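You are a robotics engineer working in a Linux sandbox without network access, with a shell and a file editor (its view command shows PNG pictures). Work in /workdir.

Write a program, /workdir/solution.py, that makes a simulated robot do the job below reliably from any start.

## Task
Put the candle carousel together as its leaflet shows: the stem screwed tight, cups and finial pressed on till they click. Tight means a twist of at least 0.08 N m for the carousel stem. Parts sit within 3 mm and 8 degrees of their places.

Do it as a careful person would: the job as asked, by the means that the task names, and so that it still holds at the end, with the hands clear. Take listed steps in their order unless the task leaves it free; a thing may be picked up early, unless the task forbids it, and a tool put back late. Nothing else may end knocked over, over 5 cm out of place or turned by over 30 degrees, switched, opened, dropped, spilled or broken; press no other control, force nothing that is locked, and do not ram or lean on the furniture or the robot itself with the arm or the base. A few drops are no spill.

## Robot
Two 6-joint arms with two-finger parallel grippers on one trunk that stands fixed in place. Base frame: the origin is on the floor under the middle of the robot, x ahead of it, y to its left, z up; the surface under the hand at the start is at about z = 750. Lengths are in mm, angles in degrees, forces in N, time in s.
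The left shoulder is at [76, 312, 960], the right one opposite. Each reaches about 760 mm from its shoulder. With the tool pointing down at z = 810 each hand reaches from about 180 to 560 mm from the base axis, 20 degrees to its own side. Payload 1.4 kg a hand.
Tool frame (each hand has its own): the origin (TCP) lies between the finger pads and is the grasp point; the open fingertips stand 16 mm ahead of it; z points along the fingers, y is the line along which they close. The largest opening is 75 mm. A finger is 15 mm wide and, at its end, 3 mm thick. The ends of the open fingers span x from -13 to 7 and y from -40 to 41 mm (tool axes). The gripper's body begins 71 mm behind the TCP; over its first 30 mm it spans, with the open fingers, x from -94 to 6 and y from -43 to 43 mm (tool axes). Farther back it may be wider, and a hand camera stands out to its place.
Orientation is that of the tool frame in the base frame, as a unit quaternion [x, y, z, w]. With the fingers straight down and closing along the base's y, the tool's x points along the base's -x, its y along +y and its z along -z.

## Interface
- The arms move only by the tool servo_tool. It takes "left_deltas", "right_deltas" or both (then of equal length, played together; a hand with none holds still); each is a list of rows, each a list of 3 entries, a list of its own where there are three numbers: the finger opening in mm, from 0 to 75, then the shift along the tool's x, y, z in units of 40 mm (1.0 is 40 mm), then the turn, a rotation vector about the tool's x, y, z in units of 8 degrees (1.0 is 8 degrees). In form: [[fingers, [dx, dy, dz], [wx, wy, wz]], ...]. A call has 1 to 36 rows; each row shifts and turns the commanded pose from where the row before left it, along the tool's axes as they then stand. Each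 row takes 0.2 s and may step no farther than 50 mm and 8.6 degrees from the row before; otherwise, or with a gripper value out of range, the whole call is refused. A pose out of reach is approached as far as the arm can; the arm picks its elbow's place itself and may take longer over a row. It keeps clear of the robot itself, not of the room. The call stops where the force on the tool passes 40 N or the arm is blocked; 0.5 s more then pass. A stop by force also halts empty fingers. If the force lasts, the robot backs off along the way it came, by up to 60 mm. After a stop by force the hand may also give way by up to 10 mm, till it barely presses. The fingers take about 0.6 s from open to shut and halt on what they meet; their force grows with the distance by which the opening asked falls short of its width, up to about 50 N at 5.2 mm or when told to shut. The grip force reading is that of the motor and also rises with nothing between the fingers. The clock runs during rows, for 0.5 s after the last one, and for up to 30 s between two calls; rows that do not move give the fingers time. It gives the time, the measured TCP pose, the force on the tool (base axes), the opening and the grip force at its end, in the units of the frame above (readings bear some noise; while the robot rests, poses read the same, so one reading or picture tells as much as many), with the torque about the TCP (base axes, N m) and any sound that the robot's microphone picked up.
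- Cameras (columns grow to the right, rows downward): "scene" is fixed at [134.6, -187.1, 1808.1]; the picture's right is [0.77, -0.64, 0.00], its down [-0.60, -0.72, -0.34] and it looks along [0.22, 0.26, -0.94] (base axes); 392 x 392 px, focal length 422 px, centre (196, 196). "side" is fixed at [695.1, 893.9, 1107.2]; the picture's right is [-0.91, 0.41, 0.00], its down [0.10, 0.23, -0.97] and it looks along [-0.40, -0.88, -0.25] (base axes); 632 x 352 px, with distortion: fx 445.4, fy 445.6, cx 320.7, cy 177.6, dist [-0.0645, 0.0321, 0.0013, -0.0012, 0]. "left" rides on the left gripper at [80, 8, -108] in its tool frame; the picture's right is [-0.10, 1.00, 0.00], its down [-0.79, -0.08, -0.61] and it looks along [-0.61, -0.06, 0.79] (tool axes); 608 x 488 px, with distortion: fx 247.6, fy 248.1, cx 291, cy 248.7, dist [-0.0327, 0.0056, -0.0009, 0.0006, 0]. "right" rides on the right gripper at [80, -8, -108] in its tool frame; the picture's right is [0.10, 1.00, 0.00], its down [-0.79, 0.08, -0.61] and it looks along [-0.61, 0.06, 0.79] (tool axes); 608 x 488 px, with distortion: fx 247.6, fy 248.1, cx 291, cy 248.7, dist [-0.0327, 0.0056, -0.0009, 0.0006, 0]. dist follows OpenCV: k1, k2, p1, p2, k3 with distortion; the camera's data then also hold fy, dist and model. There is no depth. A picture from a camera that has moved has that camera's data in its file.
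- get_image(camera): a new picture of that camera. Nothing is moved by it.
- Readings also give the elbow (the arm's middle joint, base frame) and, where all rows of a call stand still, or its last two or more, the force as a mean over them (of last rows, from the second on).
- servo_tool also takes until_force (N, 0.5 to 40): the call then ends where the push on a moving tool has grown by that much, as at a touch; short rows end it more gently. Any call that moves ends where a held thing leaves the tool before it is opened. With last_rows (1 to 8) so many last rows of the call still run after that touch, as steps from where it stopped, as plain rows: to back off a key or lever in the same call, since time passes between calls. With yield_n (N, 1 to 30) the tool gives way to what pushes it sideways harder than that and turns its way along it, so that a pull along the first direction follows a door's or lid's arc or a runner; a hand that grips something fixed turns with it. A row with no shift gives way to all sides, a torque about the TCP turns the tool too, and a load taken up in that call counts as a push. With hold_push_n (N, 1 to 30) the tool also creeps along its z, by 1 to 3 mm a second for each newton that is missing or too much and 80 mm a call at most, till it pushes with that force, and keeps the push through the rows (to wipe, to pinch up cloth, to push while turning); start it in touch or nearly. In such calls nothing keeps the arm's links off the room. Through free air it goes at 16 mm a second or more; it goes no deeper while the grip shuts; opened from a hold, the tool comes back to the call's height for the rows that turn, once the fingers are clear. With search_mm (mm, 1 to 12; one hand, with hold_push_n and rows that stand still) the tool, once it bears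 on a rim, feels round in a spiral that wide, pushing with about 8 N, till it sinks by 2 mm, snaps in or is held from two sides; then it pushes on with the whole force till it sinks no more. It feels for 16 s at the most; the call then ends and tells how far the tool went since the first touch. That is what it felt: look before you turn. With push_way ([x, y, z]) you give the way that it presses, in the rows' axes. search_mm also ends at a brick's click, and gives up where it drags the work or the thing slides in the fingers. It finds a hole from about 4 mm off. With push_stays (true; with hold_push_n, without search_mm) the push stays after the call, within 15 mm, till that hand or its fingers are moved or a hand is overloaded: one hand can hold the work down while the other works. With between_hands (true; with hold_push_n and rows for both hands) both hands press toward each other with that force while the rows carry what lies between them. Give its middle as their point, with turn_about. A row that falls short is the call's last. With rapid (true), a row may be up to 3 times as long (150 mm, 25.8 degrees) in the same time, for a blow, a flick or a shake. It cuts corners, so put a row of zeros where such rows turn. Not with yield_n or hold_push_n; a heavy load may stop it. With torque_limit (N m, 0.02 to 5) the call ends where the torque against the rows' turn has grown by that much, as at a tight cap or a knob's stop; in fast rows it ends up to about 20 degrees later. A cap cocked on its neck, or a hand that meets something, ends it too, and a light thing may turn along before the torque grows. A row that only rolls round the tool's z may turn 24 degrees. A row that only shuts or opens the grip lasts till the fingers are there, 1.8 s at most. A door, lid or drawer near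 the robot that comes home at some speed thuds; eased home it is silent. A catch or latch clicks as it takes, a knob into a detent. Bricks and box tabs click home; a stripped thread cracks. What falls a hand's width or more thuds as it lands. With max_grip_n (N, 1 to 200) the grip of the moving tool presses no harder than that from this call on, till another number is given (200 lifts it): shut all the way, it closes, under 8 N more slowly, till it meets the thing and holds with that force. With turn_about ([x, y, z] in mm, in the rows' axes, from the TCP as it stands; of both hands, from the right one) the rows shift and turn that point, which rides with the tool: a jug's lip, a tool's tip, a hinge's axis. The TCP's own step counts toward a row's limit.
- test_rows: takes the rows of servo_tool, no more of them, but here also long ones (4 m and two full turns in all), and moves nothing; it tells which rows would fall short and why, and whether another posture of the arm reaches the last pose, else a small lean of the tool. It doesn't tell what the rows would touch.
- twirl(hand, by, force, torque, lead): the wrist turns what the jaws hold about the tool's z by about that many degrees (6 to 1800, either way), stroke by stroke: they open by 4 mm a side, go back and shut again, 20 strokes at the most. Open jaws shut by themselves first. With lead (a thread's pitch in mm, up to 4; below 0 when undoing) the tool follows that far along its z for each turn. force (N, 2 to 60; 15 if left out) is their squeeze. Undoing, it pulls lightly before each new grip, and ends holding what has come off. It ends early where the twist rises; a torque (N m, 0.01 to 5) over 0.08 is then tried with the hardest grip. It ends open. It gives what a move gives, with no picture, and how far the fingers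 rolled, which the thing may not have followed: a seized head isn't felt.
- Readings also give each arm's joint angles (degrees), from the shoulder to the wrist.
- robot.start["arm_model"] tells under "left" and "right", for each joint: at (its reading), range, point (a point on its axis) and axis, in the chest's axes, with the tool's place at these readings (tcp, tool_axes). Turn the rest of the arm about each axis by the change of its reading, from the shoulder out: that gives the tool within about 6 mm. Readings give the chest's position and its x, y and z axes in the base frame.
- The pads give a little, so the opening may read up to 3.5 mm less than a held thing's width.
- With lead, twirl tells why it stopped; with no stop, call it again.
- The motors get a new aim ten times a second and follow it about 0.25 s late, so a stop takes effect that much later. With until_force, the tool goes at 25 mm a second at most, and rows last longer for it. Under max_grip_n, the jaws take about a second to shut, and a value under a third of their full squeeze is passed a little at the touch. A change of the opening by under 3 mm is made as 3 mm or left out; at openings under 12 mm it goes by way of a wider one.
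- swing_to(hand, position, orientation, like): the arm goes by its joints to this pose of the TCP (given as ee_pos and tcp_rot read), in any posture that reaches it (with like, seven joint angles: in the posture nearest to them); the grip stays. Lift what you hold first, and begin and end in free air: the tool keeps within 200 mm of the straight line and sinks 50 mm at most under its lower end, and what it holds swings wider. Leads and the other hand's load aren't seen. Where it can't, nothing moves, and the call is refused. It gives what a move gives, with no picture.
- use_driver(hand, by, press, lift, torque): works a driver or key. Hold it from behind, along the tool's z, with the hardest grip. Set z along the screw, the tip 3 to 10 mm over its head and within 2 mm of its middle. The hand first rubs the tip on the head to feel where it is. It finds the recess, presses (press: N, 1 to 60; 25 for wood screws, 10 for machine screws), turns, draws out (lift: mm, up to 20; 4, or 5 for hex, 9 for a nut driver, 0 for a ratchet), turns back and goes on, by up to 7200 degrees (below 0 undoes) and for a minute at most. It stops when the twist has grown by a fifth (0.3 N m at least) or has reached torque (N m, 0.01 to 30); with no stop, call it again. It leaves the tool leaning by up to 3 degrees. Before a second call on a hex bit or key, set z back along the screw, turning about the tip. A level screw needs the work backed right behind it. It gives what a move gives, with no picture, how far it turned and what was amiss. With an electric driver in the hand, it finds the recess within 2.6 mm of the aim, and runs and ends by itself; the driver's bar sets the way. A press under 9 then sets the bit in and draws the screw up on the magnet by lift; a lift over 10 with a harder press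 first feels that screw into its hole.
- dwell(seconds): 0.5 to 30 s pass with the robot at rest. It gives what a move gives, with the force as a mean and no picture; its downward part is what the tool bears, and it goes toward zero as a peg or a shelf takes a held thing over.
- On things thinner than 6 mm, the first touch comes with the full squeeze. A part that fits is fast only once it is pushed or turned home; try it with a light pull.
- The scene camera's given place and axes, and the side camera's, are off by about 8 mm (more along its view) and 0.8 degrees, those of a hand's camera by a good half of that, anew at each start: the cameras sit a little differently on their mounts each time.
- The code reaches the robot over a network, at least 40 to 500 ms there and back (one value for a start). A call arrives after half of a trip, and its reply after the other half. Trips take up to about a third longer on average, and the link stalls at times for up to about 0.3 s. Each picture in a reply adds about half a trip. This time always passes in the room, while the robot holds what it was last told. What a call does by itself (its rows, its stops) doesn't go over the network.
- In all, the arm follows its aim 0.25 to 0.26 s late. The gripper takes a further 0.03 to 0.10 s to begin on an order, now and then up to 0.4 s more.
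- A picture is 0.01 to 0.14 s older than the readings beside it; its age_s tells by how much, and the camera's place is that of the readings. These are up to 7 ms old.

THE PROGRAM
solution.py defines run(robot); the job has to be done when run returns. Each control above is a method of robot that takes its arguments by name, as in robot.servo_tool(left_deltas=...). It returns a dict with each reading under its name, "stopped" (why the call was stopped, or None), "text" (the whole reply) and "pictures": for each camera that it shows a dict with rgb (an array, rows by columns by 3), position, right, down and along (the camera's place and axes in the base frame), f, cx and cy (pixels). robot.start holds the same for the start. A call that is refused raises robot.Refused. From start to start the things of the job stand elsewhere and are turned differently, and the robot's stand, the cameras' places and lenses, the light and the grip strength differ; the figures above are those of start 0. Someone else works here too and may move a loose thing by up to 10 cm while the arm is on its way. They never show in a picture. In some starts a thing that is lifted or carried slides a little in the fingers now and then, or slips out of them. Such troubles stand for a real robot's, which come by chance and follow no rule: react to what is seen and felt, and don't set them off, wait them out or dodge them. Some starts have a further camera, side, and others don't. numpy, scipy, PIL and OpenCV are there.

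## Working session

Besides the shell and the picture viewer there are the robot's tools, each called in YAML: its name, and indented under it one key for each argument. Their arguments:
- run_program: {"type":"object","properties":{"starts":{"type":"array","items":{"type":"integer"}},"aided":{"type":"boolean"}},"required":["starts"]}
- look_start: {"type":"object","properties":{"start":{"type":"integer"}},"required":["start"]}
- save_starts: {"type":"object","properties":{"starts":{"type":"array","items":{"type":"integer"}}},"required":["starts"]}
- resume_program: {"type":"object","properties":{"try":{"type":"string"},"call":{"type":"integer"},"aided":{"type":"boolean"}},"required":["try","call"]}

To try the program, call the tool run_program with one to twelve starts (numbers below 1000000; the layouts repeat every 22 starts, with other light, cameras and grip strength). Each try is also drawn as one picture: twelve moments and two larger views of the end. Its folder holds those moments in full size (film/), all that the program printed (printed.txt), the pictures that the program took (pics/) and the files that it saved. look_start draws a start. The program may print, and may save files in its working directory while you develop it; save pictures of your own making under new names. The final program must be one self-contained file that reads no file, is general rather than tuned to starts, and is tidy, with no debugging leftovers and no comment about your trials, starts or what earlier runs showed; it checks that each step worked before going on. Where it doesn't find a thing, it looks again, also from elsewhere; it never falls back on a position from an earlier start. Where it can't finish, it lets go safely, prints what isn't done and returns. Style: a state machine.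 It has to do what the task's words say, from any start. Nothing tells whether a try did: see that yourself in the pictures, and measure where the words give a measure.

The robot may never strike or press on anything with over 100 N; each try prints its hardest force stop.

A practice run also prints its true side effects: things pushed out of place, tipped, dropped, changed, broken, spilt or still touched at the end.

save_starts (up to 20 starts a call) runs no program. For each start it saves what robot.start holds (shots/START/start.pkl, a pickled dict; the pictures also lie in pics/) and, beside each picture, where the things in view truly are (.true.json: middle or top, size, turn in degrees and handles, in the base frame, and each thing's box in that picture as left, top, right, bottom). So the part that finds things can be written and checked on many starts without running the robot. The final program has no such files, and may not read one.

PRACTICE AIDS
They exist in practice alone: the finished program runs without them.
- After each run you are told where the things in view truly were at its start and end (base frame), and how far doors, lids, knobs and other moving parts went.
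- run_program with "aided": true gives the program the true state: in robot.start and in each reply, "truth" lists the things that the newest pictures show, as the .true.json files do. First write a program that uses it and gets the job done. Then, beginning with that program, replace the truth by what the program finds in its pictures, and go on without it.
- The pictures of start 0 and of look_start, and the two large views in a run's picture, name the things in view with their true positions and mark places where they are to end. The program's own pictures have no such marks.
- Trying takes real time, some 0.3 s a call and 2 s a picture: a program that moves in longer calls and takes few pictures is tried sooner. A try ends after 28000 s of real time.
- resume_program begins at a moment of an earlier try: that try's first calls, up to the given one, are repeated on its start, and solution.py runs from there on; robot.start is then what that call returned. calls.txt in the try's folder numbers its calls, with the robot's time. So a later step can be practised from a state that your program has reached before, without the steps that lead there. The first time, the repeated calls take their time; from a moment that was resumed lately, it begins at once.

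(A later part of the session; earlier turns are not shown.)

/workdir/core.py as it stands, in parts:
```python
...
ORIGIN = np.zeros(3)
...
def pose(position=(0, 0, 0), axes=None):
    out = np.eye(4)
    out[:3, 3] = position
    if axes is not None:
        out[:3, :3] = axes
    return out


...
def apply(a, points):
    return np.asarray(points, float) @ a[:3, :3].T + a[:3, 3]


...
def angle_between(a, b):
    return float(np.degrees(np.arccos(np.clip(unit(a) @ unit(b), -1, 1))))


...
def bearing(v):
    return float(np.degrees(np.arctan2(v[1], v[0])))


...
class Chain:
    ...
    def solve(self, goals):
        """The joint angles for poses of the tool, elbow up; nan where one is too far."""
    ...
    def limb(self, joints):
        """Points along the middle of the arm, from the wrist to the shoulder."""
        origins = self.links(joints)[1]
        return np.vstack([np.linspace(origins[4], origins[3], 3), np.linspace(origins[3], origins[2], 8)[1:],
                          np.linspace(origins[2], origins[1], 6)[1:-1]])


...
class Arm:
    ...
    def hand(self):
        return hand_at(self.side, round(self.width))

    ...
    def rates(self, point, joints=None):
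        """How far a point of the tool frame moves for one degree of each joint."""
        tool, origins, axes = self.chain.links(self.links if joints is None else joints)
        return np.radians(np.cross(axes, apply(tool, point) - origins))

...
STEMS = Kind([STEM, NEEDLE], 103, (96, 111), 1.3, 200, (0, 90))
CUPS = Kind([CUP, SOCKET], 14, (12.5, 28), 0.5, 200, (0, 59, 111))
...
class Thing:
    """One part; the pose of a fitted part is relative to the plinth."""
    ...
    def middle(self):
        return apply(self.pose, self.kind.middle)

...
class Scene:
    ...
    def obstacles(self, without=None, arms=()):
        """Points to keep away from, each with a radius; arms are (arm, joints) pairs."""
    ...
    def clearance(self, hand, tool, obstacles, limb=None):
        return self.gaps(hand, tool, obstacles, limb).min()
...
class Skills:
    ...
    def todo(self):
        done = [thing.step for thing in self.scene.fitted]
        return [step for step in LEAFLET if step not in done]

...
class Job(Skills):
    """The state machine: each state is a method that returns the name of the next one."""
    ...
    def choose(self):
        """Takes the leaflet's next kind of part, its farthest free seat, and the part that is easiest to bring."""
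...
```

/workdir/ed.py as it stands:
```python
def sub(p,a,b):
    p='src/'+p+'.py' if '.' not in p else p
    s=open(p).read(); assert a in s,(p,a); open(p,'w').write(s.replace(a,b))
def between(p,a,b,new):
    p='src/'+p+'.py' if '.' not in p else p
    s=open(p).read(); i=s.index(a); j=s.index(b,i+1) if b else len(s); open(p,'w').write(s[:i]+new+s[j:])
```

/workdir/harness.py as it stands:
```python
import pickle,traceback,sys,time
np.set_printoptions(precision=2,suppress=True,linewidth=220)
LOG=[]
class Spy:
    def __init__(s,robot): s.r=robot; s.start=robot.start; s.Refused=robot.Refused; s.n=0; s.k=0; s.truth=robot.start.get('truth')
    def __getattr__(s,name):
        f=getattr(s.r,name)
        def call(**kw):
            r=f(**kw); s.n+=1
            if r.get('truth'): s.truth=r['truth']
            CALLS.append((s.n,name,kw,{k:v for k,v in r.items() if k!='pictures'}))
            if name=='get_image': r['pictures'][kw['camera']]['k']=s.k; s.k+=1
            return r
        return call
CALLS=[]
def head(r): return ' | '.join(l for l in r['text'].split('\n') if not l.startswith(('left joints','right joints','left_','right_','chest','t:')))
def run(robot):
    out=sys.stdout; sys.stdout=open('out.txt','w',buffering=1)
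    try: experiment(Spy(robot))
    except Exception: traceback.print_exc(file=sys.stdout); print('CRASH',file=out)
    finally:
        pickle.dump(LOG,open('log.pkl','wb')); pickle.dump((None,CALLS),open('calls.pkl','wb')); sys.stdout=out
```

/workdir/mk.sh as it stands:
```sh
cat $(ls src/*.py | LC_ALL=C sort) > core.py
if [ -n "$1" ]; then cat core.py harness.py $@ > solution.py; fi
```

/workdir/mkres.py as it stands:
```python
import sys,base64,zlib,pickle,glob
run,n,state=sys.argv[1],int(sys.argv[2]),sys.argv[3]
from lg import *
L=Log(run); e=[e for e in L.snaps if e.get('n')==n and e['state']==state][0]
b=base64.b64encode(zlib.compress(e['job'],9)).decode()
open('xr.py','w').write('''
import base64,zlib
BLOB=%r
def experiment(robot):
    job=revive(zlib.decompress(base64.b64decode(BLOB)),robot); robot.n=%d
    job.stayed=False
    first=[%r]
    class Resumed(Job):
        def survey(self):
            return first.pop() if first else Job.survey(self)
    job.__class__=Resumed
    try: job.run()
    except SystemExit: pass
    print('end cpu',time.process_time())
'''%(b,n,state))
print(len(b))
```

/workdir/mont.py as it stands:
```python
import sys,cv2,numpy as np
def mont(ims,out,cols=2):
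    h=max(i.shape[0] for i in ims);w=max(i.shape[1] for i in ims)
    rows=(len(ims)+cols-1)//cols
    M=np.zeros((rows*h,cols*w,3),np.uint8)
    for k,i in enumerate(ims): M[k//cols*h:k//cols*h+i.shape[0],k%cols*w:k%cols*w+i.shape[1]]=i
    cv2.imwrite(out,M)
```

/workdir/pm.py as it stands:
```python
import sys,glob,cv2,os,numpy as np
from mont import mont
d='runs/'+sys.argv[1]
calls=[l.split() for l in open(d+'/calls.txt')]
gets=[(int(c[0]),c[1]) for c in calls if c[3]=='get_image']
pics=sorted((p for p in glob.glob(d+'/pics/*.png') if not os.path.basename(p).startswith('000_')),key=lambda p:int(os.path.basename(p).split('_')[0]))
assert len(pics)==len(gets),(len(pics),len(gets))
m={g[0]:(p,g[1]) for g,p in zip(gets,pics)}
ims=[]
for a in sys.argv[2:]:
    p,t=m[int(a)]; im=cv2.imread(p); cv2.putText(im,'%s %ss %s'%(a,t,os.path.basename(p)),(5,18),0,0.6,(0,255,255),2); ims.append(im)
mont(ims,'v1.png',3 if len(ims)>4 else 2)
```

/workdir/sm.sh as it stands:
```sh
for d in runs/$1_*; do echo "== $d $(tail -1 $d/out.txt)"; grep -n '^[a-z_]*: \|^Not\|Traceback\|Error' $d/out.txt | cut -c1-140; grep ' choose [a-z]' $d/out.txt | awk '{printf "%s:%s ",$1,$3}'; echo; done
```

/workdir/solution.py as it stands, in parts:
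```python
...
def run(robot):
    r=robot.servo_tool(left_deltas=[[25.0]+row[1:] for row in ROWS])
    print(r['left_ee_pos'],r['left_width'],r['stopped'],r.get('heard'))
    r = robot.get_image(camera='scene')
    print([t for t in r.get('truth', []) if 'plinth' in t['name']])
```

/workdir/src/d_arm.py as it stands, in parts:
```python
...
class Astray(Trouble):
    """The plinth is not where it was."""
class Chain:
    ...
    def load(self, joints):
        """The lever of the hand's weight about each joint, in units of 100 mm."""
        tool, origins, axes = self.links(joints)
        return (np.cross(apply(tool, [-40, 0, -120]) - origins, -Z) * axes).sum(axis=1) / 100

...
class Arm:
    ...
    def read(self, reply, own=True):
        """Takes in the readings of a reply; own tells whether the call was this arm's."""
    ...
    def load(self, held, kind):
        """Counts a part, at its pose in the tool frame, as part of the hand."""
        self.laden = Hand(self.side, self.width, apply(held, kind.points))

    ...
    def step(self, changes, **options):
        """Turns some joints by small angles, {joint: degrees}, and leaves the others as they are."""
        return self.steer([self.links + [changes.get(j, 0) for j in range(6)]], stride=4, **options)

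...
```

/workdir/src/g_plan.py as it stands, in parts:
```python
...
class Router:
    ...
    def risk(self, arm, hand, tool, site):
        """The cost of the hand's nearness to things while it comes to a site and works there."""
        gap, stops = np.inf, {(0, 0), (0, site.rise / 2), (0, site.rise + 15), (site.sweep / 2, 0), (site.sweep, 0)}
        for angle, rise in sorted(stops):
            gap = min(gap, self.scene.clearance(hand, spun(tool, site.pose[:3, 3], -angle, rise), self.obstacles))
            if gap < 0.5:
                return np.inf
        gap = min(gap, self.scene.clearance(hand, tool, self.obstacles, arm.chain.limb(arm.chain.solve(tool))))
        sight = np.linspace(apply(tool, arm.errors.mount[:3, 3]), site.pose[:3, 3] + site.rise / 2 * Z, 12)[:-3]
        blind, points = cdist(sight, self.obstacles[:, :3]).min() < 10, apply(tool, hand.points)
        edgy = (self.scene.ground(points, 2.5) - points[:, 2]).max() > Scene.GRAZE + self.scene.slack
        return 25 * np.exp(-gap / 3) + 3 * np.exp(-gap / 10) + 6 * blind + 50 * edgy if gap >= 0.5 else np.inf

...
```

```bash
cd /workdir; head -60 runs/045_start131/out.txt | cut -c1-200; tail -5 runs/045_start131/solution.py | cut -c1-200
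```

```text
0 > survey cpu 0
4 survey left 0.87 
6 survey left 0.9 
8 survey left 0.91 
19 survey right 0.9 
21 survey right 0.91 
23 survey right 0.79 
32 anchor trimmings board 0.72 [-0.9  0.8 -3.3 -0.1  0.5 -0.1] 
32 anchor candle board 0.69 [-0.9 -2.3 -2.6  0.2  0.1 -1.1] 
32 anchor candle board 0.78 [ 0.1 -0.7 -1.  -0.5  0.5 -0.2] 
32 anchor candle board 0.73 [ 2.7  0.   0.  -0.2  0.4  0.1] 
32 anchor trimmings board 0.77 [ 2.2  2.2 -6.3  0.4 -0.8  0.3] 
32 anchor trimmings board 0.64 [ 2.7 -2.9  1.  -1.2  0.   0. ] 
32 anchor trimmings board 0.84 [ 1.5 -4.1 -3.2 -0.5  0.  -0.1] 
32 anchor trimmings board 0.77 [ 0.8  2.3 -1.2  0.1 -0.3  0.1] 
32 found vane wheel 0.69 [ 478. -225.  776.] 1 
32 found stem 0.75 [ 429. -377.  870.] 0 
32 found tree 0.74 [ 491. -376.  792.] 0 
32 found tree 0.71 [ 359. -279.  763.] 90 
32 found candle 0.79 [431. 277. 798.] 0 
32 found candle 0.78 [522. 275. 797.] 0 
32 found candle 0.76 [431. 226. 799.] 0 
32 found candle 0.75 [519. 226. 799.] 0 
32 found cup 0.82 [481. 111. 780.] 0 
32 found cup 0.79 [434. 171. 781.] 0 
32 found cup 0.75 [513. 172. 783.] 0 
32 found cup 0.5 [383. 113. 766.] 62 
32 found finial 0.7 [ 513. -329.  779.] 0 
32 surveyed 
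32 > search cpu 52
32 > choose cpu 52
32 choose stem [ 429. -377.  870.] 0 r c5 l-39 a2 -10/40>64/39 seat 5 
32 > sight cpu 52
34 anchor trimmings board 0.94 [-4.3 -2.  -2.9 -0.4  0.2  0.2] 
34  target stem 0.62 [-3.3 -1.1 -0.2 -0.   0.2  0. ] T [427, -375, 836] -90 0 P [516, -51] -85
34  sight tree 0.74 [-4.2 -2.2  0.3  0.  -0.  -0. ] 
34 > grasp cpu 54
36 anchor trimmings board 0.79 [ 1.6 -0.3  0.4 -0.1  0.1 -0.3] 
36  above 0.71 [-0.   0.2 -0.3  0.1 -0.2  0. ] T [427, -375, 836] -90 0 P [516, -51] -85
40 grip 23.0 59.7 
41 > carry cpu 54
42 > watch cpu 54
45 gauge m [0.9  0.88 0.58] miss [ 5.61  6.55 29.07] lean [-2.61  0.06] own [-1.6 -5.2  0.7] tilt [0.4, 0.1] T [519, -45, 871] -15 3 P [516, -51] -85
53 trim 0.13 [ 2.35  0.92 15.2 ] 
57 gauge m [0.9  0.81 0.66] miss [ 1.04 -0.96  9.29] lean [-0.4  0.5] own [-1.8 -0.4 -0.3] tilt [0.2, 0.3] T [516, -50, 851] -16 2 P [516, -51] -85
60 gauge m [0.91 0.77 0.64] miss [ 1.   -0.93  9.6 ] lean [-0.76 -0.7 ] own [-2.2  1.  -0.1] tilt [0.2, 0.2] T [516, -50, 851] -16 2 P [516, -51] -85
64 gauge m [0.93 0.78 0.6 ] miss [ 0.98 -1.04 14.29] lean [-0.58  0.03] own [0.6 1.  1.9] tilt [0.3, 0.1] T [517, -50, 855] -16 2 P [516, -51] -85
70 trim 0.36 [ 2.05  1.21 15.21] 
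74 gauge m [0.93 0.77 0.65] miss [0.76 0.83 2.65] lean [ 0.26 -0.59] own [-2.1  1.5 -0.3] tilt [0.2, 0.1] T [516, -51, 845] -16 0 P [516, -51] -85
76 turned 60 [-0.02  4.25] T [516, -51, 844] -76 0 P [516, -51] -85
88 turned 120 [0.03 4.45] T [516, -51, 844] -135 0 P [516, -51] -85
102 turned 180 [0.05 4.26] T [516, -51, 844] 166 0 P [516, -51] -85
111 turned 240 [0.03 4.11] T [516, -51, 844] 106 0 P [516, -51] -85
120 turned 300 [-0.04  4.02] T [516, -51, 844] 47 0 P [516, -51] -85
128 turned 360 [0.01 4.09] T [516, -51, 844] -13 0 P [516, -51] -85
135 turned 420 [0.02 4.  ] T [516, -51, 843] -72 0 P [516, -51] -85
144 turned 480 [0.04 4.1 ] T [516, -51, 843] -132 0 P [516, -51] -85
153 turned 540 [0.   3.76] T [516, -51, 843] 169 0 P [516, -51] -85
160 turned 600 [0.04 3.83] T [516, -51, 843] 108 0 P [516, -51] -85
167 turned 660 [-0.01  3.85] T [516, -51, 843] 49 0 P [516, -51] -85
_read=Arm.read
def deaf_read(self,reply,own=True):
    if 'heard' in reply and 'snap' in str(reply['heard']): print('   (snap hidden)'); reply={k:v for k,v in reply.items() if k!='heard'}
    return _read(self,reply,own)
Arm.read=deaf_read
```

```bash
cd /workdir; awk '$1+0>=850 || f {f=1; print substr($0,1,200)}' runs/045_start131/out.txt | head -70; echo; awk '{print substr($0,1,200)}' runs/048_start131/out.txt | tail -22
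```

```text
851 > search cpu 230
855 anchor trimmings board 0.03 [-1.2  0.4  0.4 -0.1 -0.1  0. ] 
855 anchor plinth 0.0 [ 0.2 -0.1  0.1 -0.   0.   0. ] 
855 anchor trimmings board 0.05 [ 1.2 -0.6 -1.3 -0.1 -0.1  0. ] 
859 anchor trimmings board 0.03 [ 2.7  3.   1.6  0.2  0.2 -0.2] 
859 anchor plinth 0.0 [-0.4 -0.1 -0.3  0.  -0.  -0. ] 
859 anchor trimmings board 0.08 [ 9.5 -2.2  1.6 -0.1  0.1  0.2] 
863 anchor trimmings board 0.03 [-6.6  0.8 -0.3  0.   0.  -1.1] 
863 anchor trimmings board 0.05 [ 5.4 -0.8 -0.1 -0.   0.  -1.1] 
863 anchor plinth 0.01 [ 1.9 -0.4  1.3  0.   0.2  0. ] 
871 found finial 0.59 [ 373. -317.  758.] 90 
871 > choose cpu 236
871 choose finial [ 373. -317.  758.] 90 r c60 l39 a13 33/50>94/39 seat 60 
871 > sight cpu 239
873 anchor trimmings board 0.0 [-0.1  0.2 -0.1  0.  -0.  -0. ] 
873  target finial 0.0 [0. 0. 0. 0. 0. 0.] T [320, -334, 929] 0 9 P [344, -334] -116
873 > search cpu 239
877 anchor trimmings board 0.04 [ 5.2  0.1 -0.7  0.1  0.2  0.4] 
877 anchor trimmings board 0.01 [ 2.8 -0.3  0.6 -0.   0.   0.3] 
882 anchor trimmings board 0.08 [ 4.8  1.5  1.4 -0.1  0.1  0.6] 
882 anchor trimmings board 0.04 [-1.8  3.6  1.3  0.3  0.1 -1.1] 
886 anchor trimmings board 0.02 [-2.3  0.3  0.2 -0.   0.1 -0.1] 
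886 anchor trimmings board 0.02 [-2.8 -0.1 -1.2  0.1  0.  -0.4] 
886 anchor plinth 0.01 [ 1.  -0.1  1.3  0.   0.1  0.1] 
890 found finial 0.61 [ 385. -323.  779.] 0 
890 > choose cpu 243
890 choose finial [ 385. -323.  779.] 0 r c26 l-19 a10 0/19>33/19 seat 26 
890 > sight cpu 245
893 anchor trimmings board 0.06 [-3.6 -0.9 -3.2  0.2  0.1 -1.1] 
893  target finial 0.0 [-0.1  0.  -0.  -0.  -0.  -0. ] T [279, -343, 926] 21 6 P [295, -347] -112
893 > search cpu 246
897 anchor trimmings board 0.09 [-3.2  0.6 -0.7  0.  -0.  -0.8] 
897 anchor trimmings board 0.04 [ 2.4  0.4  0.3 -0.   0.   0. ] 
897 found finial 0.57 [ 255. -482.  758.] 90 
897 > choose cpu 247
897 choose finial [ 255. -482.  758.] 90 r c44 l-59 a13 49/30>13/59 seat 44 
897 > sight cpu 248
900  target finial 0.0 [ 0.2  0.3 -0.   0.  -0.   0.3] T [275, -467, 918] 7 0 P [275, -467] 169
900 > search cpu 248
904 anchor trimmings board 0.06 [-3.8 -0.  -2.2  0.1 -0.1 -0.3] 
908 anchor trimmings board 0.0 [-0.3  1.4 -0.5  0.  -0.  -0.1] 
908 found finial 0.69 [ 312. -167.  758.] 90 
908 > choose cpu 250
908 choose finial [ 312. -167.  758.] 90 r c55 l59 a13 43/30>93/59 seat 55 
908 > sight cpu 252
910  target finial 0.75 [-0.6 -4.4  1.8 -0.5  0.6 -0.1] T [310, -171, 758] 134 90 P [246, -454] 166
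910 > grasp cpu 253
912  above 0.73 [-0.4  2.   1.1  0.7 -0.8 -0.9] T [310, -171, 758] 134 90 P [246, -454] 166
920 grip 14.8 59.0 
922 > carry cpu 253
924 > watch cpu 253
aim: the plinth is not where it was
927 > relocate cpu 257
relocate: the plinth is not seen
937 > recover cpu 289
941 > carry cpu 289
942 > watch cpu 289
aim: the plinth is not where it was
945 > relocate cpu 292
relocate: the plinth is not seen
955 > give_up cpu 326
give_up: no place to put the finial
955 > give_up cpu 326
give_up: no place to put the finial
955 > give_up cpu 326
give_up: no place to put the finial
Not done: finial
end cpu 326.449612727

   (snap hidden)
854 press 17 [-0.36  0.23  0.95] None None 
855 press 21 [-0.41  0.19  0.44] None None 
857 gauge m [0.73 0.8  0.66] miss [-0.51  0.66 -0.28] lean [ 0.17 -0.58] own [ 0.3 -0.1 -0.2] tilt [0.3, 0.5] T [503, -47, 917] -66 1 P [502, -47] -85
861 gauge m [0.71 0.8  0.63] miss [-0.81  0.33 -0.31] lean [2.24 0.38] own [-1.9 -0.6  1.4] tilt [0.2, 0.5] T [500, -49, 917] -68 1 P [500, -49] -84
861 > press cpu 20
862 press 13 [-0.9   0.22 -1.92] None None 
863 press 17 [-0.92  0.17 -2.14] None None 
864 press 21 [-0.67 -0.05 -1.94] None None 
865 press 25 [-0.72 -0.15 -2.37] None None 
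865 > release cpu 20
Fitted: finial
868 > choose cpu 20
868 > review cpu 20
875 check tree 0.76 118 [ 0.5 -2.1 -0.5  0.9 -0.4  0. ] T [508, -119, 799] -173 0 P [500, -49] -84
875 check tree 0.81 122 [-0.  -0.4 -0.3  0.5  0.4 -0. ] T [493, 21, 799] 70 0 P [500, -49] -84
875 check candle 0.7 66 [ 0.9 -1.1 -0.6 -0.4  1.6 -0. ] T [553, -91, 815] 84 0 P [500, -49] -84
875 check candle 0.7 70 [ 0.  -1.4  0.1 -0.2  0.7 -0. ] T [543, 4, 815] 51 0 P [500, -49] -84
875 check candle 0.8 134 [ 0.9 -2.  -0.7  0.3 -0.   0. ] T [458, -102, 815] 57 0 P [500, -49] -84
875 check candle 0.85 139 [ 1.3 -1.6 -0.6  0.5 -1.1 -0. ] T [447, -7, 815] 56 0 P [500, -49] -84
The carousel is put together.
end cpu 25.600227262
```

```bash
cd /workdir; cat > x18.py <<'E'
STOP=lambda job,state:job.robot.n>1700
class Doubter(Job):
    forced=set()
    def enter(self):
        k=self.step.kind
        if k not in self.forced and k is not STEMS and (k is not CUPS or len(self.scene.fitted)>2):
            self.forced.add(k); self.tries['relocate']=0
            raise Astray('test')
        return Job.enter(self)
def experiment(robot):
    try: Doubter(robot).run()
    except SystemExit: pass
    print('end cpu',time.process_time())
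E
sh mk.sh aid.py x18.py; python -c "import ast;ast.parse(open('solution.py').read())"
```

```text
(no output)
```

run_program:
  starts: [134,139]
  aided: true

```text
start 134: the program ran to its end; ended at 2187 s after 944 calls; force stops 0; side effects: none; picture: runs/056_start134/film.png
truly, at the start (base frame, mm): carousel plinth middle [484.0, 50.0, 766.0], turned -90.0 degrees; carousel candle middle [422.0, 325.0, 798.0], turned 90.0 degrees; carousel candle middle [512.0, 325.0, 798.0], turned 90.0 degrees; carousel candle middle [422.0, 375.0, 798.0], turned 90.0 degrees; carousel candle middle [512.0, 375.0, 798.0], turned 90.0 degrees; wooden fir tree middle [507.0, -275.0, 795.0], turned -90.0 degrees; wooden fir tree middle [427.0, -225.0, 795.0], turned -90.0 degrees; vane wheel middle [467.0, -145.0, 776.0], turned -90.0 degrees; candle cup middle [429.0, 161.0, 765.0], turned 57.0 degrees; candle cup middle [492.0, 191.0, 780.0], turned 171.0 degrees; candle cup middle [427.0, 270.0, 780.0], turned 90.0 degrees; candle cup middle [507.0, 270.0, 780.0], turned 90.0 degrees; carousel stem middle [427.0, -275.0, 836.0], turned -90.0 degrees; finial middle [371.0, -253.0, 758.0], turned 169.0 degrees; trimmings board middle [467.0, -195.0, 762.0], turned -180.0 degrees; candle board middle [467.0, 295.0, 767.0], turned 0.0 degrees
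truly, at the end (base frame, mm): carousel plinth middle [481.0, 52.0, 766.0], turned -95.0 degrees; carousel candle middle [525.0, 0.0, 815.0], turned 46.0 degrees; carousel candle middle [429.0, 8.0, 815.0], turned 77.0 degrees; carousel candle middle [533.0, 96.0, 815.0], turned 16.0 degrees; carousel candle middle [438.0, 104.0, 815.0], turned 87.0 degrees; wooden fir tree middle [476.0, -18.0, 799.0], turned -43.0 degrees; wooden fir tree middle [487.0, 121.0, 799.0], turned -33.0 degrees; vane wheel middle [481.0, 52.0, 891.0], turned -57.0 degrees; candle cup middle [429.0, 8.0, 784.0], turned 120.0 degrees; candle cup middle [525.0, 0.0, 784.0], turned 158.0 degrees; candle cup middle [437.0, 104.0, 784.0], turned -114.0 degrees; candle cup middle [533.0, 95.0, 784.0], turned -82.0 degrees; carousel stem middle [481.0, 52.0, 841.0], turned -3.0 degrees; finial middle [481.0, 52.0, 917.0], turned -132.0 degrees; candle board middle [467.0, 295.0, 767.0], turned 0.0 degrees; trimmings board middle [468.0, -194.0, 762.0], turned 180.0 degrees

start 139: the program ran to its end; ended at 2660 s after 1055 calls; force stops 0; side effects: none; picture: runs/056_start139/film.png
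truly, at the start (base frame, mm): carousel plinth middle [500.0, 94.0, 766.0], turned -89.0 degrees; carousel candle middle [425.0, 379.0, 798.0], turned 92.0 degrees; carousel candle middle [515.0, 382.0, 798.0], turned 92.0 degrees; carousel candle middle [423.0, 429.0, 798.0], turned 92.0 degrees; carousel candle middle [513.0, 432.0, 798.0], turned 92.0 degrees; wooden fir tree middle [583.0, -145.0, 763.0], turned -103.0 degrees; wooden fir tree middle [427.0, -175.0, 795.0], turned -90.0 degrees; vane wheel middle [467.0, -95.0, 776.0], turned -90.0 degrees; candle cup middle [416.0, 223.0, 766.0], turned -2.0 degrees; candle cup middle [488.0, 214.0, 764.0], turned 126.0 degrees; candle cup middle [456.0, 330.0, 780.0], turned 90.0 degrees; candle cup middle [511.0, 327.0, 780.0], turned 92.0 degrees; carousel stem middle [427.0, -225.0, 836.0], turned -90.0 degrees; finial middle [471.0, -188.0, 774.0], turned 56.0 degrees; candle board middle [470.0, 351.0, 767.0], turned 2.0 degrees; trimmings board middle [467.0, -145.0, 762.0], turned -180.0 degrees
truly, at the end (base frame, mm): carousel plinth middle [498.0, 97.0, 766.0], turned -94.0 degrees; carousel candle middle [543.0, 45.0, 815.0], turned 58.0 degrees; carousel candle middle [454.0, 149.0, 815.0], turned 51.0 degrees; carousel candle middle [447.0, 53.0, 815.0], turned -11.0 degrees; carousel candle middle [549.0, 141.0, 815.0], turned 29.0 degrees; wooden fir tree middle [494.0, 27.0, 799.0], turned -136.0 degrees; wooden fir tree middle [504.0, 166.0, 799.0], turned -44.0 degrees; vane wheel middle [499.0, 97.0, 891.0], turned -95.0 degrees; candle cup middle [454.0, 148.0, 784.0], turned 64.0 degrees; candle cup middle [447.0, 53.0, 784.0], turned -47.0 degrees; candle cup middle [550.0, 141.0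, 784.0], turned -104.0 degrees; candle cup middle [543.0, 45.0, 784.0], turned 69.0 degrees; carousel stem middle [498.0, 97.0, 841.0], turned -53.0 degrees; finial middle [498.0, 97.0, 917.0], turned -137.0 degrees; candle board middle [470.0, 351.0, 767.0], turned 2.0 degrees; trimmings board middle [467.0, -145.0, 762.0], turned 180.0 degrees
```

```bash
cd /workdir; sh sm.sh 056; for d in runs/056_*; do echo $d; grep -o "P \[[0-9, -]*\] -\?[0-9]*" $d/out.txt | uniq | tr '\n' ';'; echo; python - <<E
import pickle
C=pickle.load(open('$d/calls.pkl','rb'))[1]
print([(c[0],c[3].get('heard')) for c in C if c[3].get('heard')])
E
done
```

```text
== runs/056_start134 end cpu 337.285730039
152:enter: test
197:enter: test
245:enter: test
333:carry: stopped in row 5 (right hand): the held thing left the tool; the commanded pose is now the measured one
354:enter: test
376:grasp: the fingers have missed the finial
387:grasp: the fingers have missed the finial
398:grasp: the fingers have missed the finial
413:enter: test
32:choose 32:stem 308:choose 308:cup 344:choose 344:cup 381:choose 381:cup 432:choose 432:cup 466:choose 466:tree 521:choose 521:tree 559:choose 559:candle 608:choose 608:candle 643:choose 643:candle 690:choose 690:candle 729:choose 729:vane 753:choose 753:vane 802:choose 802:finial 826:choose 826:finial 850:choose 850:finial 874:choose 874:finial 936:choose 
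== runs/056_start139 end cpu 460.355396828
175:enter: test
183:enter: the cup is not seen in the fingers
243:enter: test
307:enter: test
401:enter: test
438:enter: test
56:choose 56:stem 389:choose 389:cup 424:choose 424:cup 456:choose 456:cup 524:choose 524:cup 547:choose 547:cup 595:choose 595:tree 677:choose 677:tree 701:choose 701:tree 744:choose 744:candle 794:choose 794:candle 838:choose 838:candle 880:choose 880:candle 917:choose 917:vane 967:choose 967:finial 995:choose 995:finial 1046:choose 
runs/056_start134
P [484, 50] -90;P [484, 51] -90;P [484, 50] -91;P [484, 51] -91;P [484, 51] -92;P [483, 51] -93;P [482, 51] -95;P [482, 52] -95;P [481, 51] -95;P [481, 52] -95;
[(341, 'snap'), (376, 'snap'), (429, 'snap'), (463, 'snap'), (933, 'snap')]
runs/056_start139
P [500, 94] -89;P [501, 94] -89;P [500, 95] -90;P [500, 96] -90;P [500, 96] -91;P [500, 96] -92;P [499, 96] -93;P [498, 96] -94;P [498, 97] -94;P [498, 96] -94;P [498, 97] -94;
[(421, 'snap'), (453, 'snap'), (521, 'snap'), (592, 'snap'), (1043, 'snap')]
```

```bash
cd /workdir; sed -n 325,425p runs/056_start134/out.txt | cut -c1-200; sed -n 178,196p runs/056_start139/out.txt | cut -c1-200
```

```text
733 anchor trimmings board 0.87 [-0.1  2.9 -2.3  0.2 -0.1  0.5] 
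733  target vane wheel 0.66 [-8.5  0.2  1.3 -0.6  2.  -0.2] T [467, -145, 776] -90 0 P [481, 51] -95
733 > grasp cpu 246
736 anchor trimmings board 0.74 [ 3.4 -0.9 -0.3  0.2  0.3 -0.5] 
736 anchor plinth 0.67 [-0.8  0.3  0.7  0.2  0.  -0.2] 
736  above 0.39 [ 0.9 -2.6 -1.7 -1.3  0.  -0.4] T [467, -145, 776] -90 0 P [481, 51] -95
741 grip 13.5 28.2 
742 > carry cpu 247
carry: stopped in row 5 (right hand): the held thing left the tool; the commanded pose is now the measured one
744 > recover cpu 248
746 > trace cpu 248
746 > withdraw cpu 248
748 > search cpu 248
753 anchor trimmings board 0.89 [-0.9  0.4 -1.   0.1  0.4  0.3] 
753 anchor trimmings board 0.9 [-0.1 -0.8 -0.9 -0.  -0.  -0.3] 
753  sight finial 0.75 [-5.4  1.6  0.2  0.  -0.   0.5] 
753 found vane wheel 0.7 [ 486. -129.  775.] 0 
753 > choose cpu 249
753 choose vane wheel [ 486. -129.  775.] 0 r c18 l-50 a10 24/50>56/49 seat 18 
753 > sight cpu 253
755 anchor trimmings board 0.84 [-0.7  0.7 -0.8  0.1  0.   0.4] 
755  target vane wheel 0.66 [-0.9  0.5  2.9 -0.4 -0.2  0.2] T [487, -142, 776] -97 0 P [481, 51] -95
755 > grasp cpu 256
758 anchor plinth 0.64 [ 0.8 -0.9  0.7 -0.  -0.1 -0.1] 
758  above 0.4 [ 0.5 -2.3 -1.9 -0.8  0.1 -0.4] T [487, -142, 776] -97 0 P [481, 51] -95
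766 grip 13.5 28.0 
767 > carry cpu 257
768 > watch cpu 257
772 gauge m [0.77 0.72 0.6 ] miss [-1.76  1.97 47.08] lean [-1.41 -0.59] own [ 1.1 -2.5  0.1] tilt [0.3, 0.3] T [479, 55, 938] -57 1 P [481, 51] -95
enter: test
772 > relocate cpu 263
778 > recover cpu 272
781 > carry cpu 272
782 > watch cpu 272
785 gauge m [0.75 0.8  0.56] miss [-1.24  4.06 43.63] lean [-1.99 -2.37] own [-0.3 -0.8  0.6] tilt [0.2, 0.9] T [480, 57, 935] -55 2 P [481, 51] -95
789 trim 0.33 [ 0.2  -0.01 35.08] 
793 gauge m [0.8  0.77 0.48] miss [-0.59 -1.83 16.01] lean [0.05 0.77] own [-2.4 -0.1 -0.7] tilt [0.5, 0.6] T [480, 51, 907] -56 1 P [481, 51] -95
793 > sink cpu 280
797 gauge m [0.8  0.83 0.58] miss [ 0.09 -0.23 -0.04] lean [ 0.92 -0.91] own [-1.9  1.2 -0.2] tilt [0.5, 0.5] T [481, 52, 891] -57 1 P [481, 51] -95
797 > release cpu 281
Fitted: vane wheel
800 > inspect cpu 281
802 check vane wheel 0.48 242 [-0.3 -0.9 -0.5  0.6 -0.7 -0.2] T [481, 52, 891] -57 0 P [481, 51] -95
802 > search cpu 281
802 > choose cpu 281
802 choose finial [ 372. -242.  759.] 90 r c57 l-59 a10 81/30>36/59 seat 57 
802 > sight cpu 289
806  target finial 0.74 [-0.6 -0.8  0.8 -0.7  0.1 -1.1] T [371, -253, 758] 169 90 P [481, 51] -95
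806 > grasp cpu 290
810 anchor trimmings board 0.98 [ 1.2 -2.  -0.4 -0.   0.1 -0.1] 
810  above 0.76 [ 1.  -0.6  1.1  0.4 -0.1  0.2] T [371, -253, 758] 169 90 P [481, 51] -95
grasp: the fingers have missed the finial
822 > recover cpu 291
824 > withdraw cpu 291
826 > search cpu 291
826 > choose cpu 291
826 choose finial [ 372. -243.  762.] 90 r c49 l-50 a10 81/39>36/49 seat 49 
826 > sight cpu 293
831  target finial 0.75 [ 0.1 -0.8 -0.7  0.3 -0.  -1.1] T [371, -253, 758] 169 90 P [481, 51] -95
831 > grasp cpu 294
835 anchor trimmings board 0.9 [ 0.1 -0.7 -0.9  0.1  0.3  0.1] 
835  above 0.74 [ 0.5  0.1  0.2 -0.4  0.1  0. ] T [371, -253, 758] 169 90 P [481, 51] -95
grasp: the fingers have missed the finial
846 > recover cpu 295
848 > withdraw cpu 295
850 > search cpu 295
850 > choose cpu 295
850 choose finial [ 372. -244.  761.] 89 r c49 l-50 a10 80/39>36/49 seat 49 
850 > sight cpu 297
854  target finial 0.74 [ 0.6 -0.6  0.1 -0.1  0.   3.2] T [372, -254, 758] 172 90 P [481, 51] -95
854 > grasp cpu 298
859 anchor trimmings board 0.98 [ 0.1 -0.1 -0.6  0.1  0.1 -0. ] 
859  above 0.74 [ 0.8  0.9  1.1 -0.8  0.1 -0.7] T [372, -254, 758] 172 90 P [481, 51] -95
grasp: the fingers have missed the finial
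870 > recover cpu 299
872 > withdraw cpu 299
874 > search cpu 299
874 > choose cpu 299
874 choose finial [ 373. -244.  760.] 87 r c55 l-50 a10 84/37>36/49 seat 55 
874 > sight cpu 300
878  target finial 0.74 [-0.1 -0.3  0.3  0.  -0.  -0.8] T [372, -254, 758] 172 90 P [481, 51] -95
878 > grasp cpu 301
882 anchor trimmings board 0.88 [ 0.5 -0.1 -0.2  0.1  0.2 -0. ] 
882  above 0.73 [ 0.5 -0.2  0.3 -0.1  0.   0.9] T [372, -254, 758] 172 90 P [481, 51] -95
906 grip 14.6 57.8 
907 > carry cpu 302
910 > watch cpu 302
913 gauge m [0.74 0.81 0.64] miss [ 3.7   7.29 19.89] lean [0.31 0.3 ] own [-1.4 -0.3  0.7] tilt [0.3, 0.8] T [484, 59, 937] -124 1 P [481, 51] -95
enter: test
913 > relocate cpu 309
918 > recover cpu 317
921 > carry cpu 317
922 > watch cpu 318
925 gauge m [0.8  0.78 0.71] miss [-3.67  2.43 20.34] lean [-1.44 -1.72] own [ 1.9 -2.9  0.4] tilt [0.4, 0.1] T [477, 54, 937] -131 2 P [481, 51] -95
927 trim 0.19 [ 0.44  0.17 11.69] 
931 gauge m [0.8  0.79 0.64] miss [ 0.21 -0.8   0.76] lean [0.33 1.11] own [-1.1 -1.  -1.4] tilt [0.4, 0.5] T [480, 51, 918] -132 1 P [481, 51] -95
931 > press cpu 323
932 press 13 [1.06 0.06 1.22] None None 
933 press 17 [ 0.93 -0.07  0.07] None snap 
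933 > release cpu 323
Fitted: finial
484 > carry cpu 130
485 > watch cpu 130
488 gauge m [0.64 0.51 0.36] miss [ 6.58 -0.34 19.18] lean [-1.82  0.31] own [-0.2 -0.6  1.8] tilt [0.4, 0.1] T [459, 148, 804] 55 2 P [498, 96] -94
494 trim 0.19 [ 2.54 -1.09 12.27] 
498 gauge m [0.46 0.53 0.23] miss [-0.25  0.26  4.06] lean [ 1.46 -0.53] own [-1.4 -0.6 -0.9] tilt [0.5, 0.2] T [453, 148, 789] 55 0 P [498, 96] -94
enter: the cup is not seen in the fingers
501 > recover cpu 135
505 > carry cpu 135
506 > watch cpu 135
509 gauge m [0.65 0.68 0.29] miss [ 5.92 -3.92 21.83] lean [-1.81  0.75] own [0.4 1.3 1.6] tilt [0.5, 0.6] T [458, 144, 807] 64 4 P [498, 96] -94
512 trim 0.31 [ 2.36 -1.5  11.9 ] 
516 gauge m [0.54 0.66 0.27] miss [-1.2  -0.03  3.52] lean [ 0.61 -1.18] own [-1.7  0.2 -0.9] tilt [0.9, 0.5] T [453, 148, 788] 64 2 P [498, 96] -94
519 gauge m [0.56 0.65 0.23] miss [ 0.25 -0.06  1.3 ] lean [-0.34 -0.99] own [-0.9 -0.1 -1.1] tilt [0.7, 0.4] T [454, 148, 785] 64 2 P [498, 96] -94
519 > press cpu 140
520 press 13 [ 0.69 -1.06  1.78] None None 
521 press 17 [ 0.51 -1.34  0.85] None snap 
521 > release cpu 140
Fitted: cup
524 > choose cpu 140
```

```bash
cd /workdir; export OMP_NUM_THREADS=1; python - <<'E'
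import pickle,numpy as np
np.set_printoptions(precision=1,suppress=True,linewidth=200)
C=pickle.load(open('runs/056_start134/calls.pkl','rb'))[1]
for n,name,kw,r in C:
    if 810<=n<=824 or 836<=n<=847 or 883<=n<=907:
        f=[t for t in r.get('truth') or [] if t['name']=='finial']
        print(n,name,len(kw.get('right_deltas',[])),np.array(r['right_ee_pos']),r['right_width'],np.array(r['right_wrist_force']),r['right_gripper_force'],f and (f[0]['centre'],f[0]['yaw']))
E
grep -n "^FINIAL\b\|^FINIAL =" -A4 src/b_shapes.py; python pm.py 056_start134 806 810 835 882
```

```text
168:FINIAL = Shape('finial', 'red', [(7.8, 0), (7.8, 15.3), (0.9, 30)])
169-BOARDS = ('candle board', 'trimmings board')
170-BOARD = Block((75, 110), BOARD_Z - TABLE_Z)
171-RACK, RACK_PLACE = Block((60, 40), 18), pose([0, 55, 18])
172-SHEET_FOOT = Block((20, 210), 20)Traceback (most recent call last):
  File "<stdin>", line 7, in <module>
KeyError: 'right_ee_pos'
```

View /workdir/v1.png

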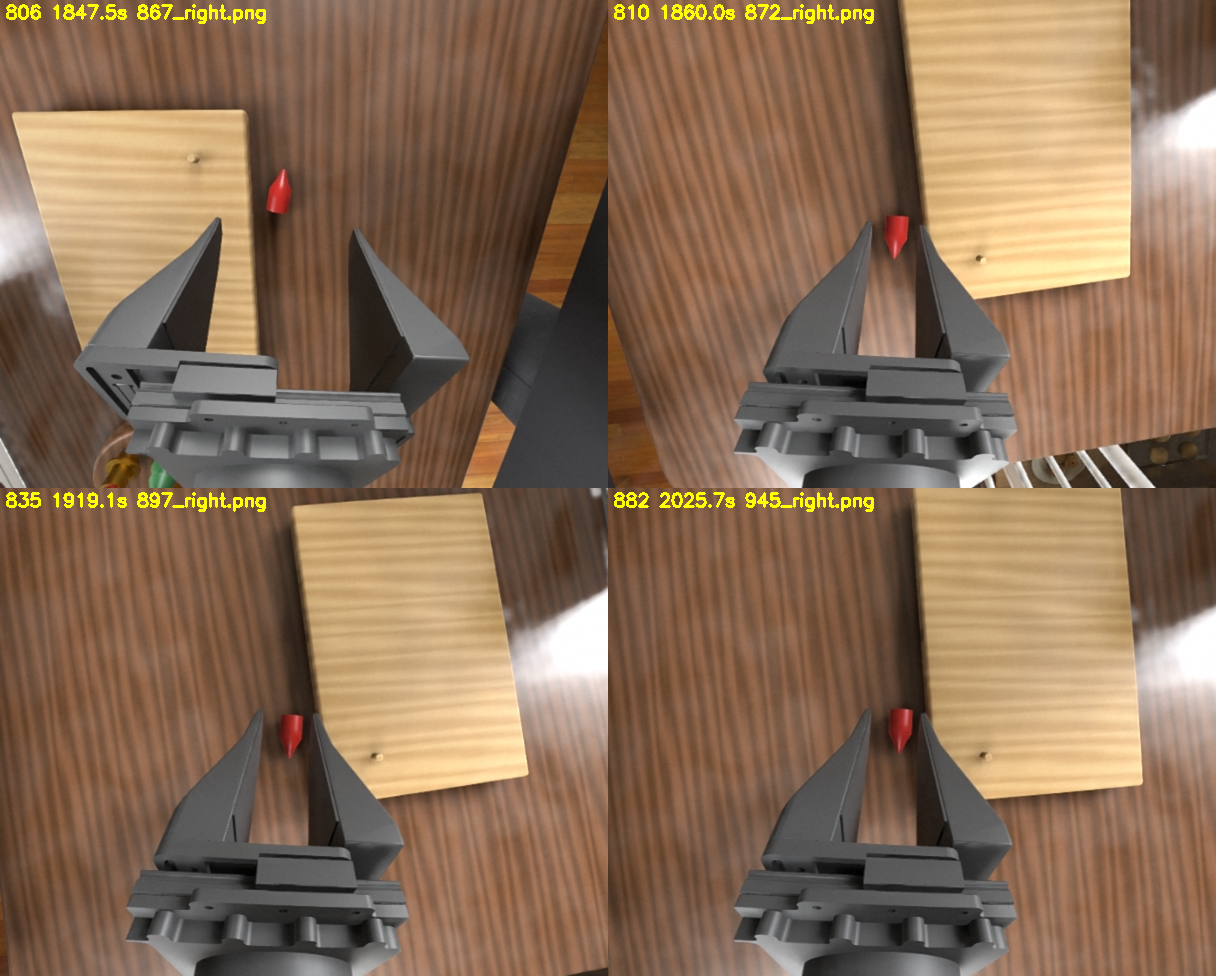

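```bash
cd /workdir; export OMP_NUM_THREADS=1; python - <<'E'
import pickle,numpy as np
np.set_printoptions(precision=1,suppress=True,linewidth=200)
C=pickle.load(open('runs/056_start134/calls.pkl','rb'))[1]
for n,name,kw,r in C:
    if (809<=n<=824 or 836<=n<=847 or 883<=n<=907) and 'right_ee_pos' in r:
        print(n,name,len(kw.get('right_deltas',[])),np.array(r['right_ee_pos']),r['right_width'],np.array(r['right_wrist_force']),r['right_gripper_force'])
E
```

```text
809 servo_tool 4 [ 369.5 -254.1  806.4] 27.0 [-0.4  0.   0. ] 0.2
811 servo_tool 8 [ 382.6 -255.4  788.6] 27.0 [ 0.6 -0.1 -0.6] 0.1
812 servo_tool 6 [ 379.1 -254.6  788.5] 27.0 [-0.2  1.3  0.2] 0.1
813 servo_tool 9 [ 376.  -251.7  783.8] 27.0 [-1.1  0.2  3.4] 0.2
814 servo_tool 8 [ 375.8 -249.3  783.9] 27.0 [-1.3 -0.3  3.5] 0.0
815 servo_tool 8 [ 375.5 -246.6  783.9] 27.0 [-1.  -0.5  3.7] 0.1
816 servo_tool 8 [ 376.1 -243.7  784.1] 27.0 [-1.1 -0.7  3.5] 0.1
817 servo_tool 8 [ 376.5 -241.2  784.5] 27.0 [-1.8 -0.7  4.3] 0.1
818 servo_tool 8 [ 376.3 -238.   784.5] 27.0 [-0.6 -1.   4.4] 0.0
819 servo_tool 8 [ 375.  -234.8  783.4] 27.0 [-1.   0.9  5.1] 0.1
820 servo_tool 8 [ 375.3 -235.4  783.8] 27.0 [-2.6 -0.2 10.5] 0.0
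821 servo_tool 7 [ 375.5 -234.9  784.1] 27.0 [-2.3 -0.5  7.1] 0.1
822 servo_tool 8 [ 375.5 -235.2  783.5] 0.0 [-0.9  0.1  0.2] 44.6
823 servo_tool 0 [ 375.5 -235.2  783.5] 0.0 [0.8 0.7 0.4] 44.4
824 servo_tool 3 [ 375.5 -235.3  783.5] 0.0 [-0.9  0.6  0.5] 44.0
836 servo_tool 8 [ 380.2 -256.3  789.9] 28.1 [ 0.   0.4 -0.9] 0.2
837 servo_tool 9 [ 375.9 -253.4  784.2] 28.1 [-0.8  0.3  3.3] 0.0
838 servo_tool 7 [ 375.1 -251.2  784.1] 28.1 [-1.3  0.6  2.2] 0.1
839 servo_tool 7 [ 371.1 -249.   778.8] 28.1 [-0.2 -0.5  0.1] 0.0
840 servo_tool 2 [ 370.4 -249.1  777.7] 28.1 [-0.3 -0.1  2.8] 0.1
841 servo_tool 2 [ 370.3 -249.1  777.8] 28.1 [-1.5 -0.4  6.1] 0.0
842 servo_tool 2 [ 370.3 -248.8  778.2] 28.1 [-1.3 -0.5  3.9] 0.1
843 servo_tool 2 [ 370.4 -248.7  778.5] 28.1 [-2.1 -0.7  4.1] 0.1
844 servo_tool 2 [ 370.9 -248.8  779.1] 28.1 [-2.7 -0.7  5.3] 0.2
845 servo_tool 7 [ 370.8 -249.6  779.2] 28.1 [-1.9 -0.7  5.1] 0.0
846 servo_tool 8 [ 374.1 -248.8  782.9] 0.0 [0.4 0.1 0.7] 43.7
847 servo_tool 0 [ 374.1 -248.8  782.9] 0.0 [-0.7  0.6  0.2] 43.2
883 servo_tool 8 [ 375.4 -257.   782.3] 28.4 [-1.7 -0.1 -0.5] 0.0
884 servo_tool 6 [ 375.3 -257.   782.1] 28.4 [-0.5 -0.3  1. ] 0.1
885 servo_tool 6 [ 375.4 -257.   782. ] 28.4 [-0.3  0.1  0. ] 0.2
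886 servo_tool 6 [ 375.4 -257.   781.9] 28.4 [-2.2  0.5  0.2] 0.0
887 servo_tool 6 [ 375.4 -257.2  781.9] 28.4 [-2.4  0.5  0.8] 0.0
888 servo_tool 7 [ 367.4 -255.   769.9] 28.4 [ 0.2  0.4 -0.7] 0.1
889 servo_tool 2 [ 371.2 -255.8  774.6] 28.4 [-1.1 -0.4  1.9] 0.0
890 servo_tool 2 [ 367.9 -254.3  769.6] 28.4 [-0.1 -0.3 -1.5] 0.0
891 servo_tool 2 [ 370.5 -256.4  773.2] 28.4 [-1.6  0.1  1.2] 0.0
892 servo_tool 2 [ 371.1 -256.3  772.4] 28.4 [-1.7  0.2  1.1] 0.0
893 servo_tool 2 [ 371.2 -256.2  772.3] 28.4 [-1.1 -0.6  1.1] 0.1
894 servo_tool 2 [ 371.2 -255.9  772.3] 28.4 [-2.1  0.3  1.2] 0.0
895 servo_tool 2 [ 371.4 -255.9  772.3] 28.4 [-1.7  0.4  2.1] 0.1
896 servo_tool 2 [ 371.3 -255.9  772.3] 28.4 [-0.7  0.7  1.8] 0.1
897 servo_tool 2 [ 371.4 -255.9  772.3] 28.4 [-1.3  0.4  1.7] 0.0
898 servo_tool 2 [ 371.4 -256.2  772.3] 28.4 [-1.9  0.1  1.3] 0.0
899 servo_tool 2 [ 371.4 -256.3  772.3] 28.4 [-0.9  0.6  1.4] 0.0
900 servo_tool 2 [ 371.3 -255.7  772.2] 28.4 [-1.  -0.8  1.5] 0.0
901 servo_tool 2 [ 371.3 -255.5  772.2] 28.4 [-1.4 -0.3  1.7] 0.2
902 servo_tool 2 [ 371.2 -255.7  772.2] 28.4 [-1.5 -0.2  1.3] 0.0
903 servo_tool 2 [ 371.3 -256.1  772.3] 28.4 [-1.5 -1.5  1.1] 0.1
904 servo_tool 2 [ 371.4 -256.1  772.2] 28.4 [-0.7 -0.8  0.8] 0.0
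905 servo_tool 7 [ 369.3 -255.5  769.4] 28.4 [-0.5 -0.1  1.9] 0.0
906 servo_tool 8 [ 369.8 -255.7  769.4] 14.6 [ 0.7  0.6 -0.3] 57.8
907 servo_tool 10 [ 371.2 -256.   800.4] 14.6 [ 0.1 -0.1 -0.8] 57.9
```

```bash
cd /workdir; export OMP_NUM_THREADS=1; sh mk.sh; cp core.py core_v3a.py; python - <<'E'
from ed import *
sub('src/g_plan.py','''        gap = min(gap, self.scene.clearance(hand, tool, self.obstacles, arm.chain.limb(arm.chain.solve(tool))))
        sight = np.linspace(apply(tool, arm.errors.mount[:3, 3]), site.pose[:3, 3] + site.rise / 2 * Z, 12)[:-3]
        blind, points = cdist(sight, self.obstacles[:, :3]).min() < 10, apply(tool, hand.points)
''','''        joints = arm.chain.solve(tool)
        gap = min(gap, self.scene.clearance(hand, tool, self.obstacles, arm.chain.limb(joints)))
        sight = np.linspace(apply(tool, arm.errors.mount[:3, 3]), site.pose[:3, 3] + site.rise / 2 * Z, 12)[:-3]
        blind, arc = cdist(sight, self.obstacles[:, :3]).min() < 10, arm.rates(ORIGIN, joints)[1]
        points = np.vstack([apply(tool, hand.points) + height * arc / arc[2] for height in (0, 6, 12)])
''')
E
sh mk.sh; cat > t91.py <<'E'
import sys,importlib,pickle,time
import numpy as np
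res={}
for name in ('core_v3a','core'):
    M=importlib.import_module(name); KN={k.name:k for k in (M.STEMS,M.CUPS,M.TREES,M.CANDLES,M.WHEELS,M.FINIALS)}
    for i in range(int(sys.argv[1]),22,2):
        s=pickle.load(open(f'shots/{i}/start.pkl','rb'))
        class R: start=s
        J=M.Job(R); loose,J.calibration.marks,J.scene.sheet=pickle.load(open(f'det{i}.pkl','rb'))
        J.scene.loose=[M.Thing(KN[k],p) for k,p in loose]
        for n in range(13):
            kind=J.todo[0].kind
            if not any(t.kind is kind for t in J.scene.loose): 
                J.scene.fitted.append(M.Thing(kind,M.pose(J.todo[0].seat),J.todo[0])); continue
            lying=any(t.kind is kind and t.tilt>30 for t in J.scene.loose)
            if lying:
                t0=time.process_time(); st=J.choose(); m=J.move; t=J.thing
                f=lambda T:'%d/%d'%(M.bearing(T[:3,2]),M.angle_between(T[:3,2],-M.Z))
                d='%s %s %d %s c%.0f l%d a%d %s %s %s'%(kind.name,t.middle.round(),t.tilt,m.arm.side[0],m.cost,M.angle_between(m.hold.held[:3,2],-M.Z),m.hold.point[2],f(m.pick),'crude'*m.hold.crude,'seat' if J.site.aimed else 'stage %d'%M.angle_between(J.site.pose[:3,2],M.Z)) if st=='sight' else st
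                res.setdefault((i,n),[]).append((d,round(time.process_time()-t0)))
                step=J.step
            else:
                t=[t for t in J.scene.loose if t.kind is kind][0]; step=J.todo[0]
            if t in J.scene.loose: J.scene.loose.remove(t)
            J.scene.fitted.append(M.Thing(kind,M.pose(step.seat),step))
print(len(res),'picks; cpu',[sum(v[k][1] for v in res.values() if len(v)==2) for k in (0,1)])
for k,v in res.items():
    if len(v)<2 or v[0][0]!=v[1][0]: print(k,*v,sep='\n     ')
E
(timeout 570 python t91.py 0 > t91a.txt 2>&1 &) ; timeout 570 python t91.py 1 > t91b.txt 2>&1; sleep 5; cat t91a.txt t91b.txt
```

```text
Traceback (most recent call last):
  File "/workdir/t91.py", line 17, in <module>
    t0=time.process_time(); st=J.choose(); m=J.move; t=J.thing
                               ~~~~~~~~^^
  File "/workdir/core_v3a.py", line 2042, in choose
    note(self, 'choose', kind.name, self.thing.middle.round(), round(self.thing.tilt), desc(self.move), 'seat' if self.site.aimed else self.site.pose[:3, 3].round(), round(bound))
    ^^^^
NameError: name 'note' is not defined. Did you mean: 'None'?
Traceback (most recent call last):
  File "/workdir/t91.py", line 17, in <module>
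    t0=time.process_time(); st=J.choose(); m=J.move; t=J.thing
                               ~~~~~~~~^^
  File "/workdir/core_v3a.py", line 2042, in choose
    note(self, 'choose', kind.name, self.thing.middle.round(), round(self.thing.tilt), desc(self.move), 'seat' if self.site.aimed else self.site.pose[:3, 3].round(), round(bound))
    ^^^^
NameError: name 'note' is not defined. Did you mean: 'None'?
```

```bash
cd /workdir; export OMP_NUM_THREADS=1; sed -i 's/M=importlib.import_module(name); /M=importlib.import_module(name); M.note=M.desc=lambda *a,**k:None; /' t91.py; (timeout 570 python t91.py 0 > t91a.txt 2>&1 &) ; timeout 570 python t91.py 1 > t91b.txt 2>&1; sleep 8; cat t91a.txt t91b.txt
```

```text
34 picks; cpu [234, 282]
(2, 12)
     ('finial [ 369. -246.  758.] 90 r c60 l39 a13 79/50  seat', 7)
     ('finial [ 369. -246.  758.] 90 r c23 l92 a13 -93/2 crude stage 90', 33)
33 picks; cpu [258, 281]
```

```bash
cd /workdir; export OMP_NUM_THREADS=1; python mkres.py 056_start134 802 choose; sh mk.sh aid.py x11.py xr.py; sed -i 's/^class Doubter.*//' solution.py; python - <<'E'
s=open('/workdir/solution.py').read()
s=s.replace("def experiment(robot):\n    job=revive","Doubter=Job\ndef experiment(robot):\n    job=revive")
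open('/workdir/solution.py','w').write(s); compile(s,'s','exec')
E
```

```text
32896
```

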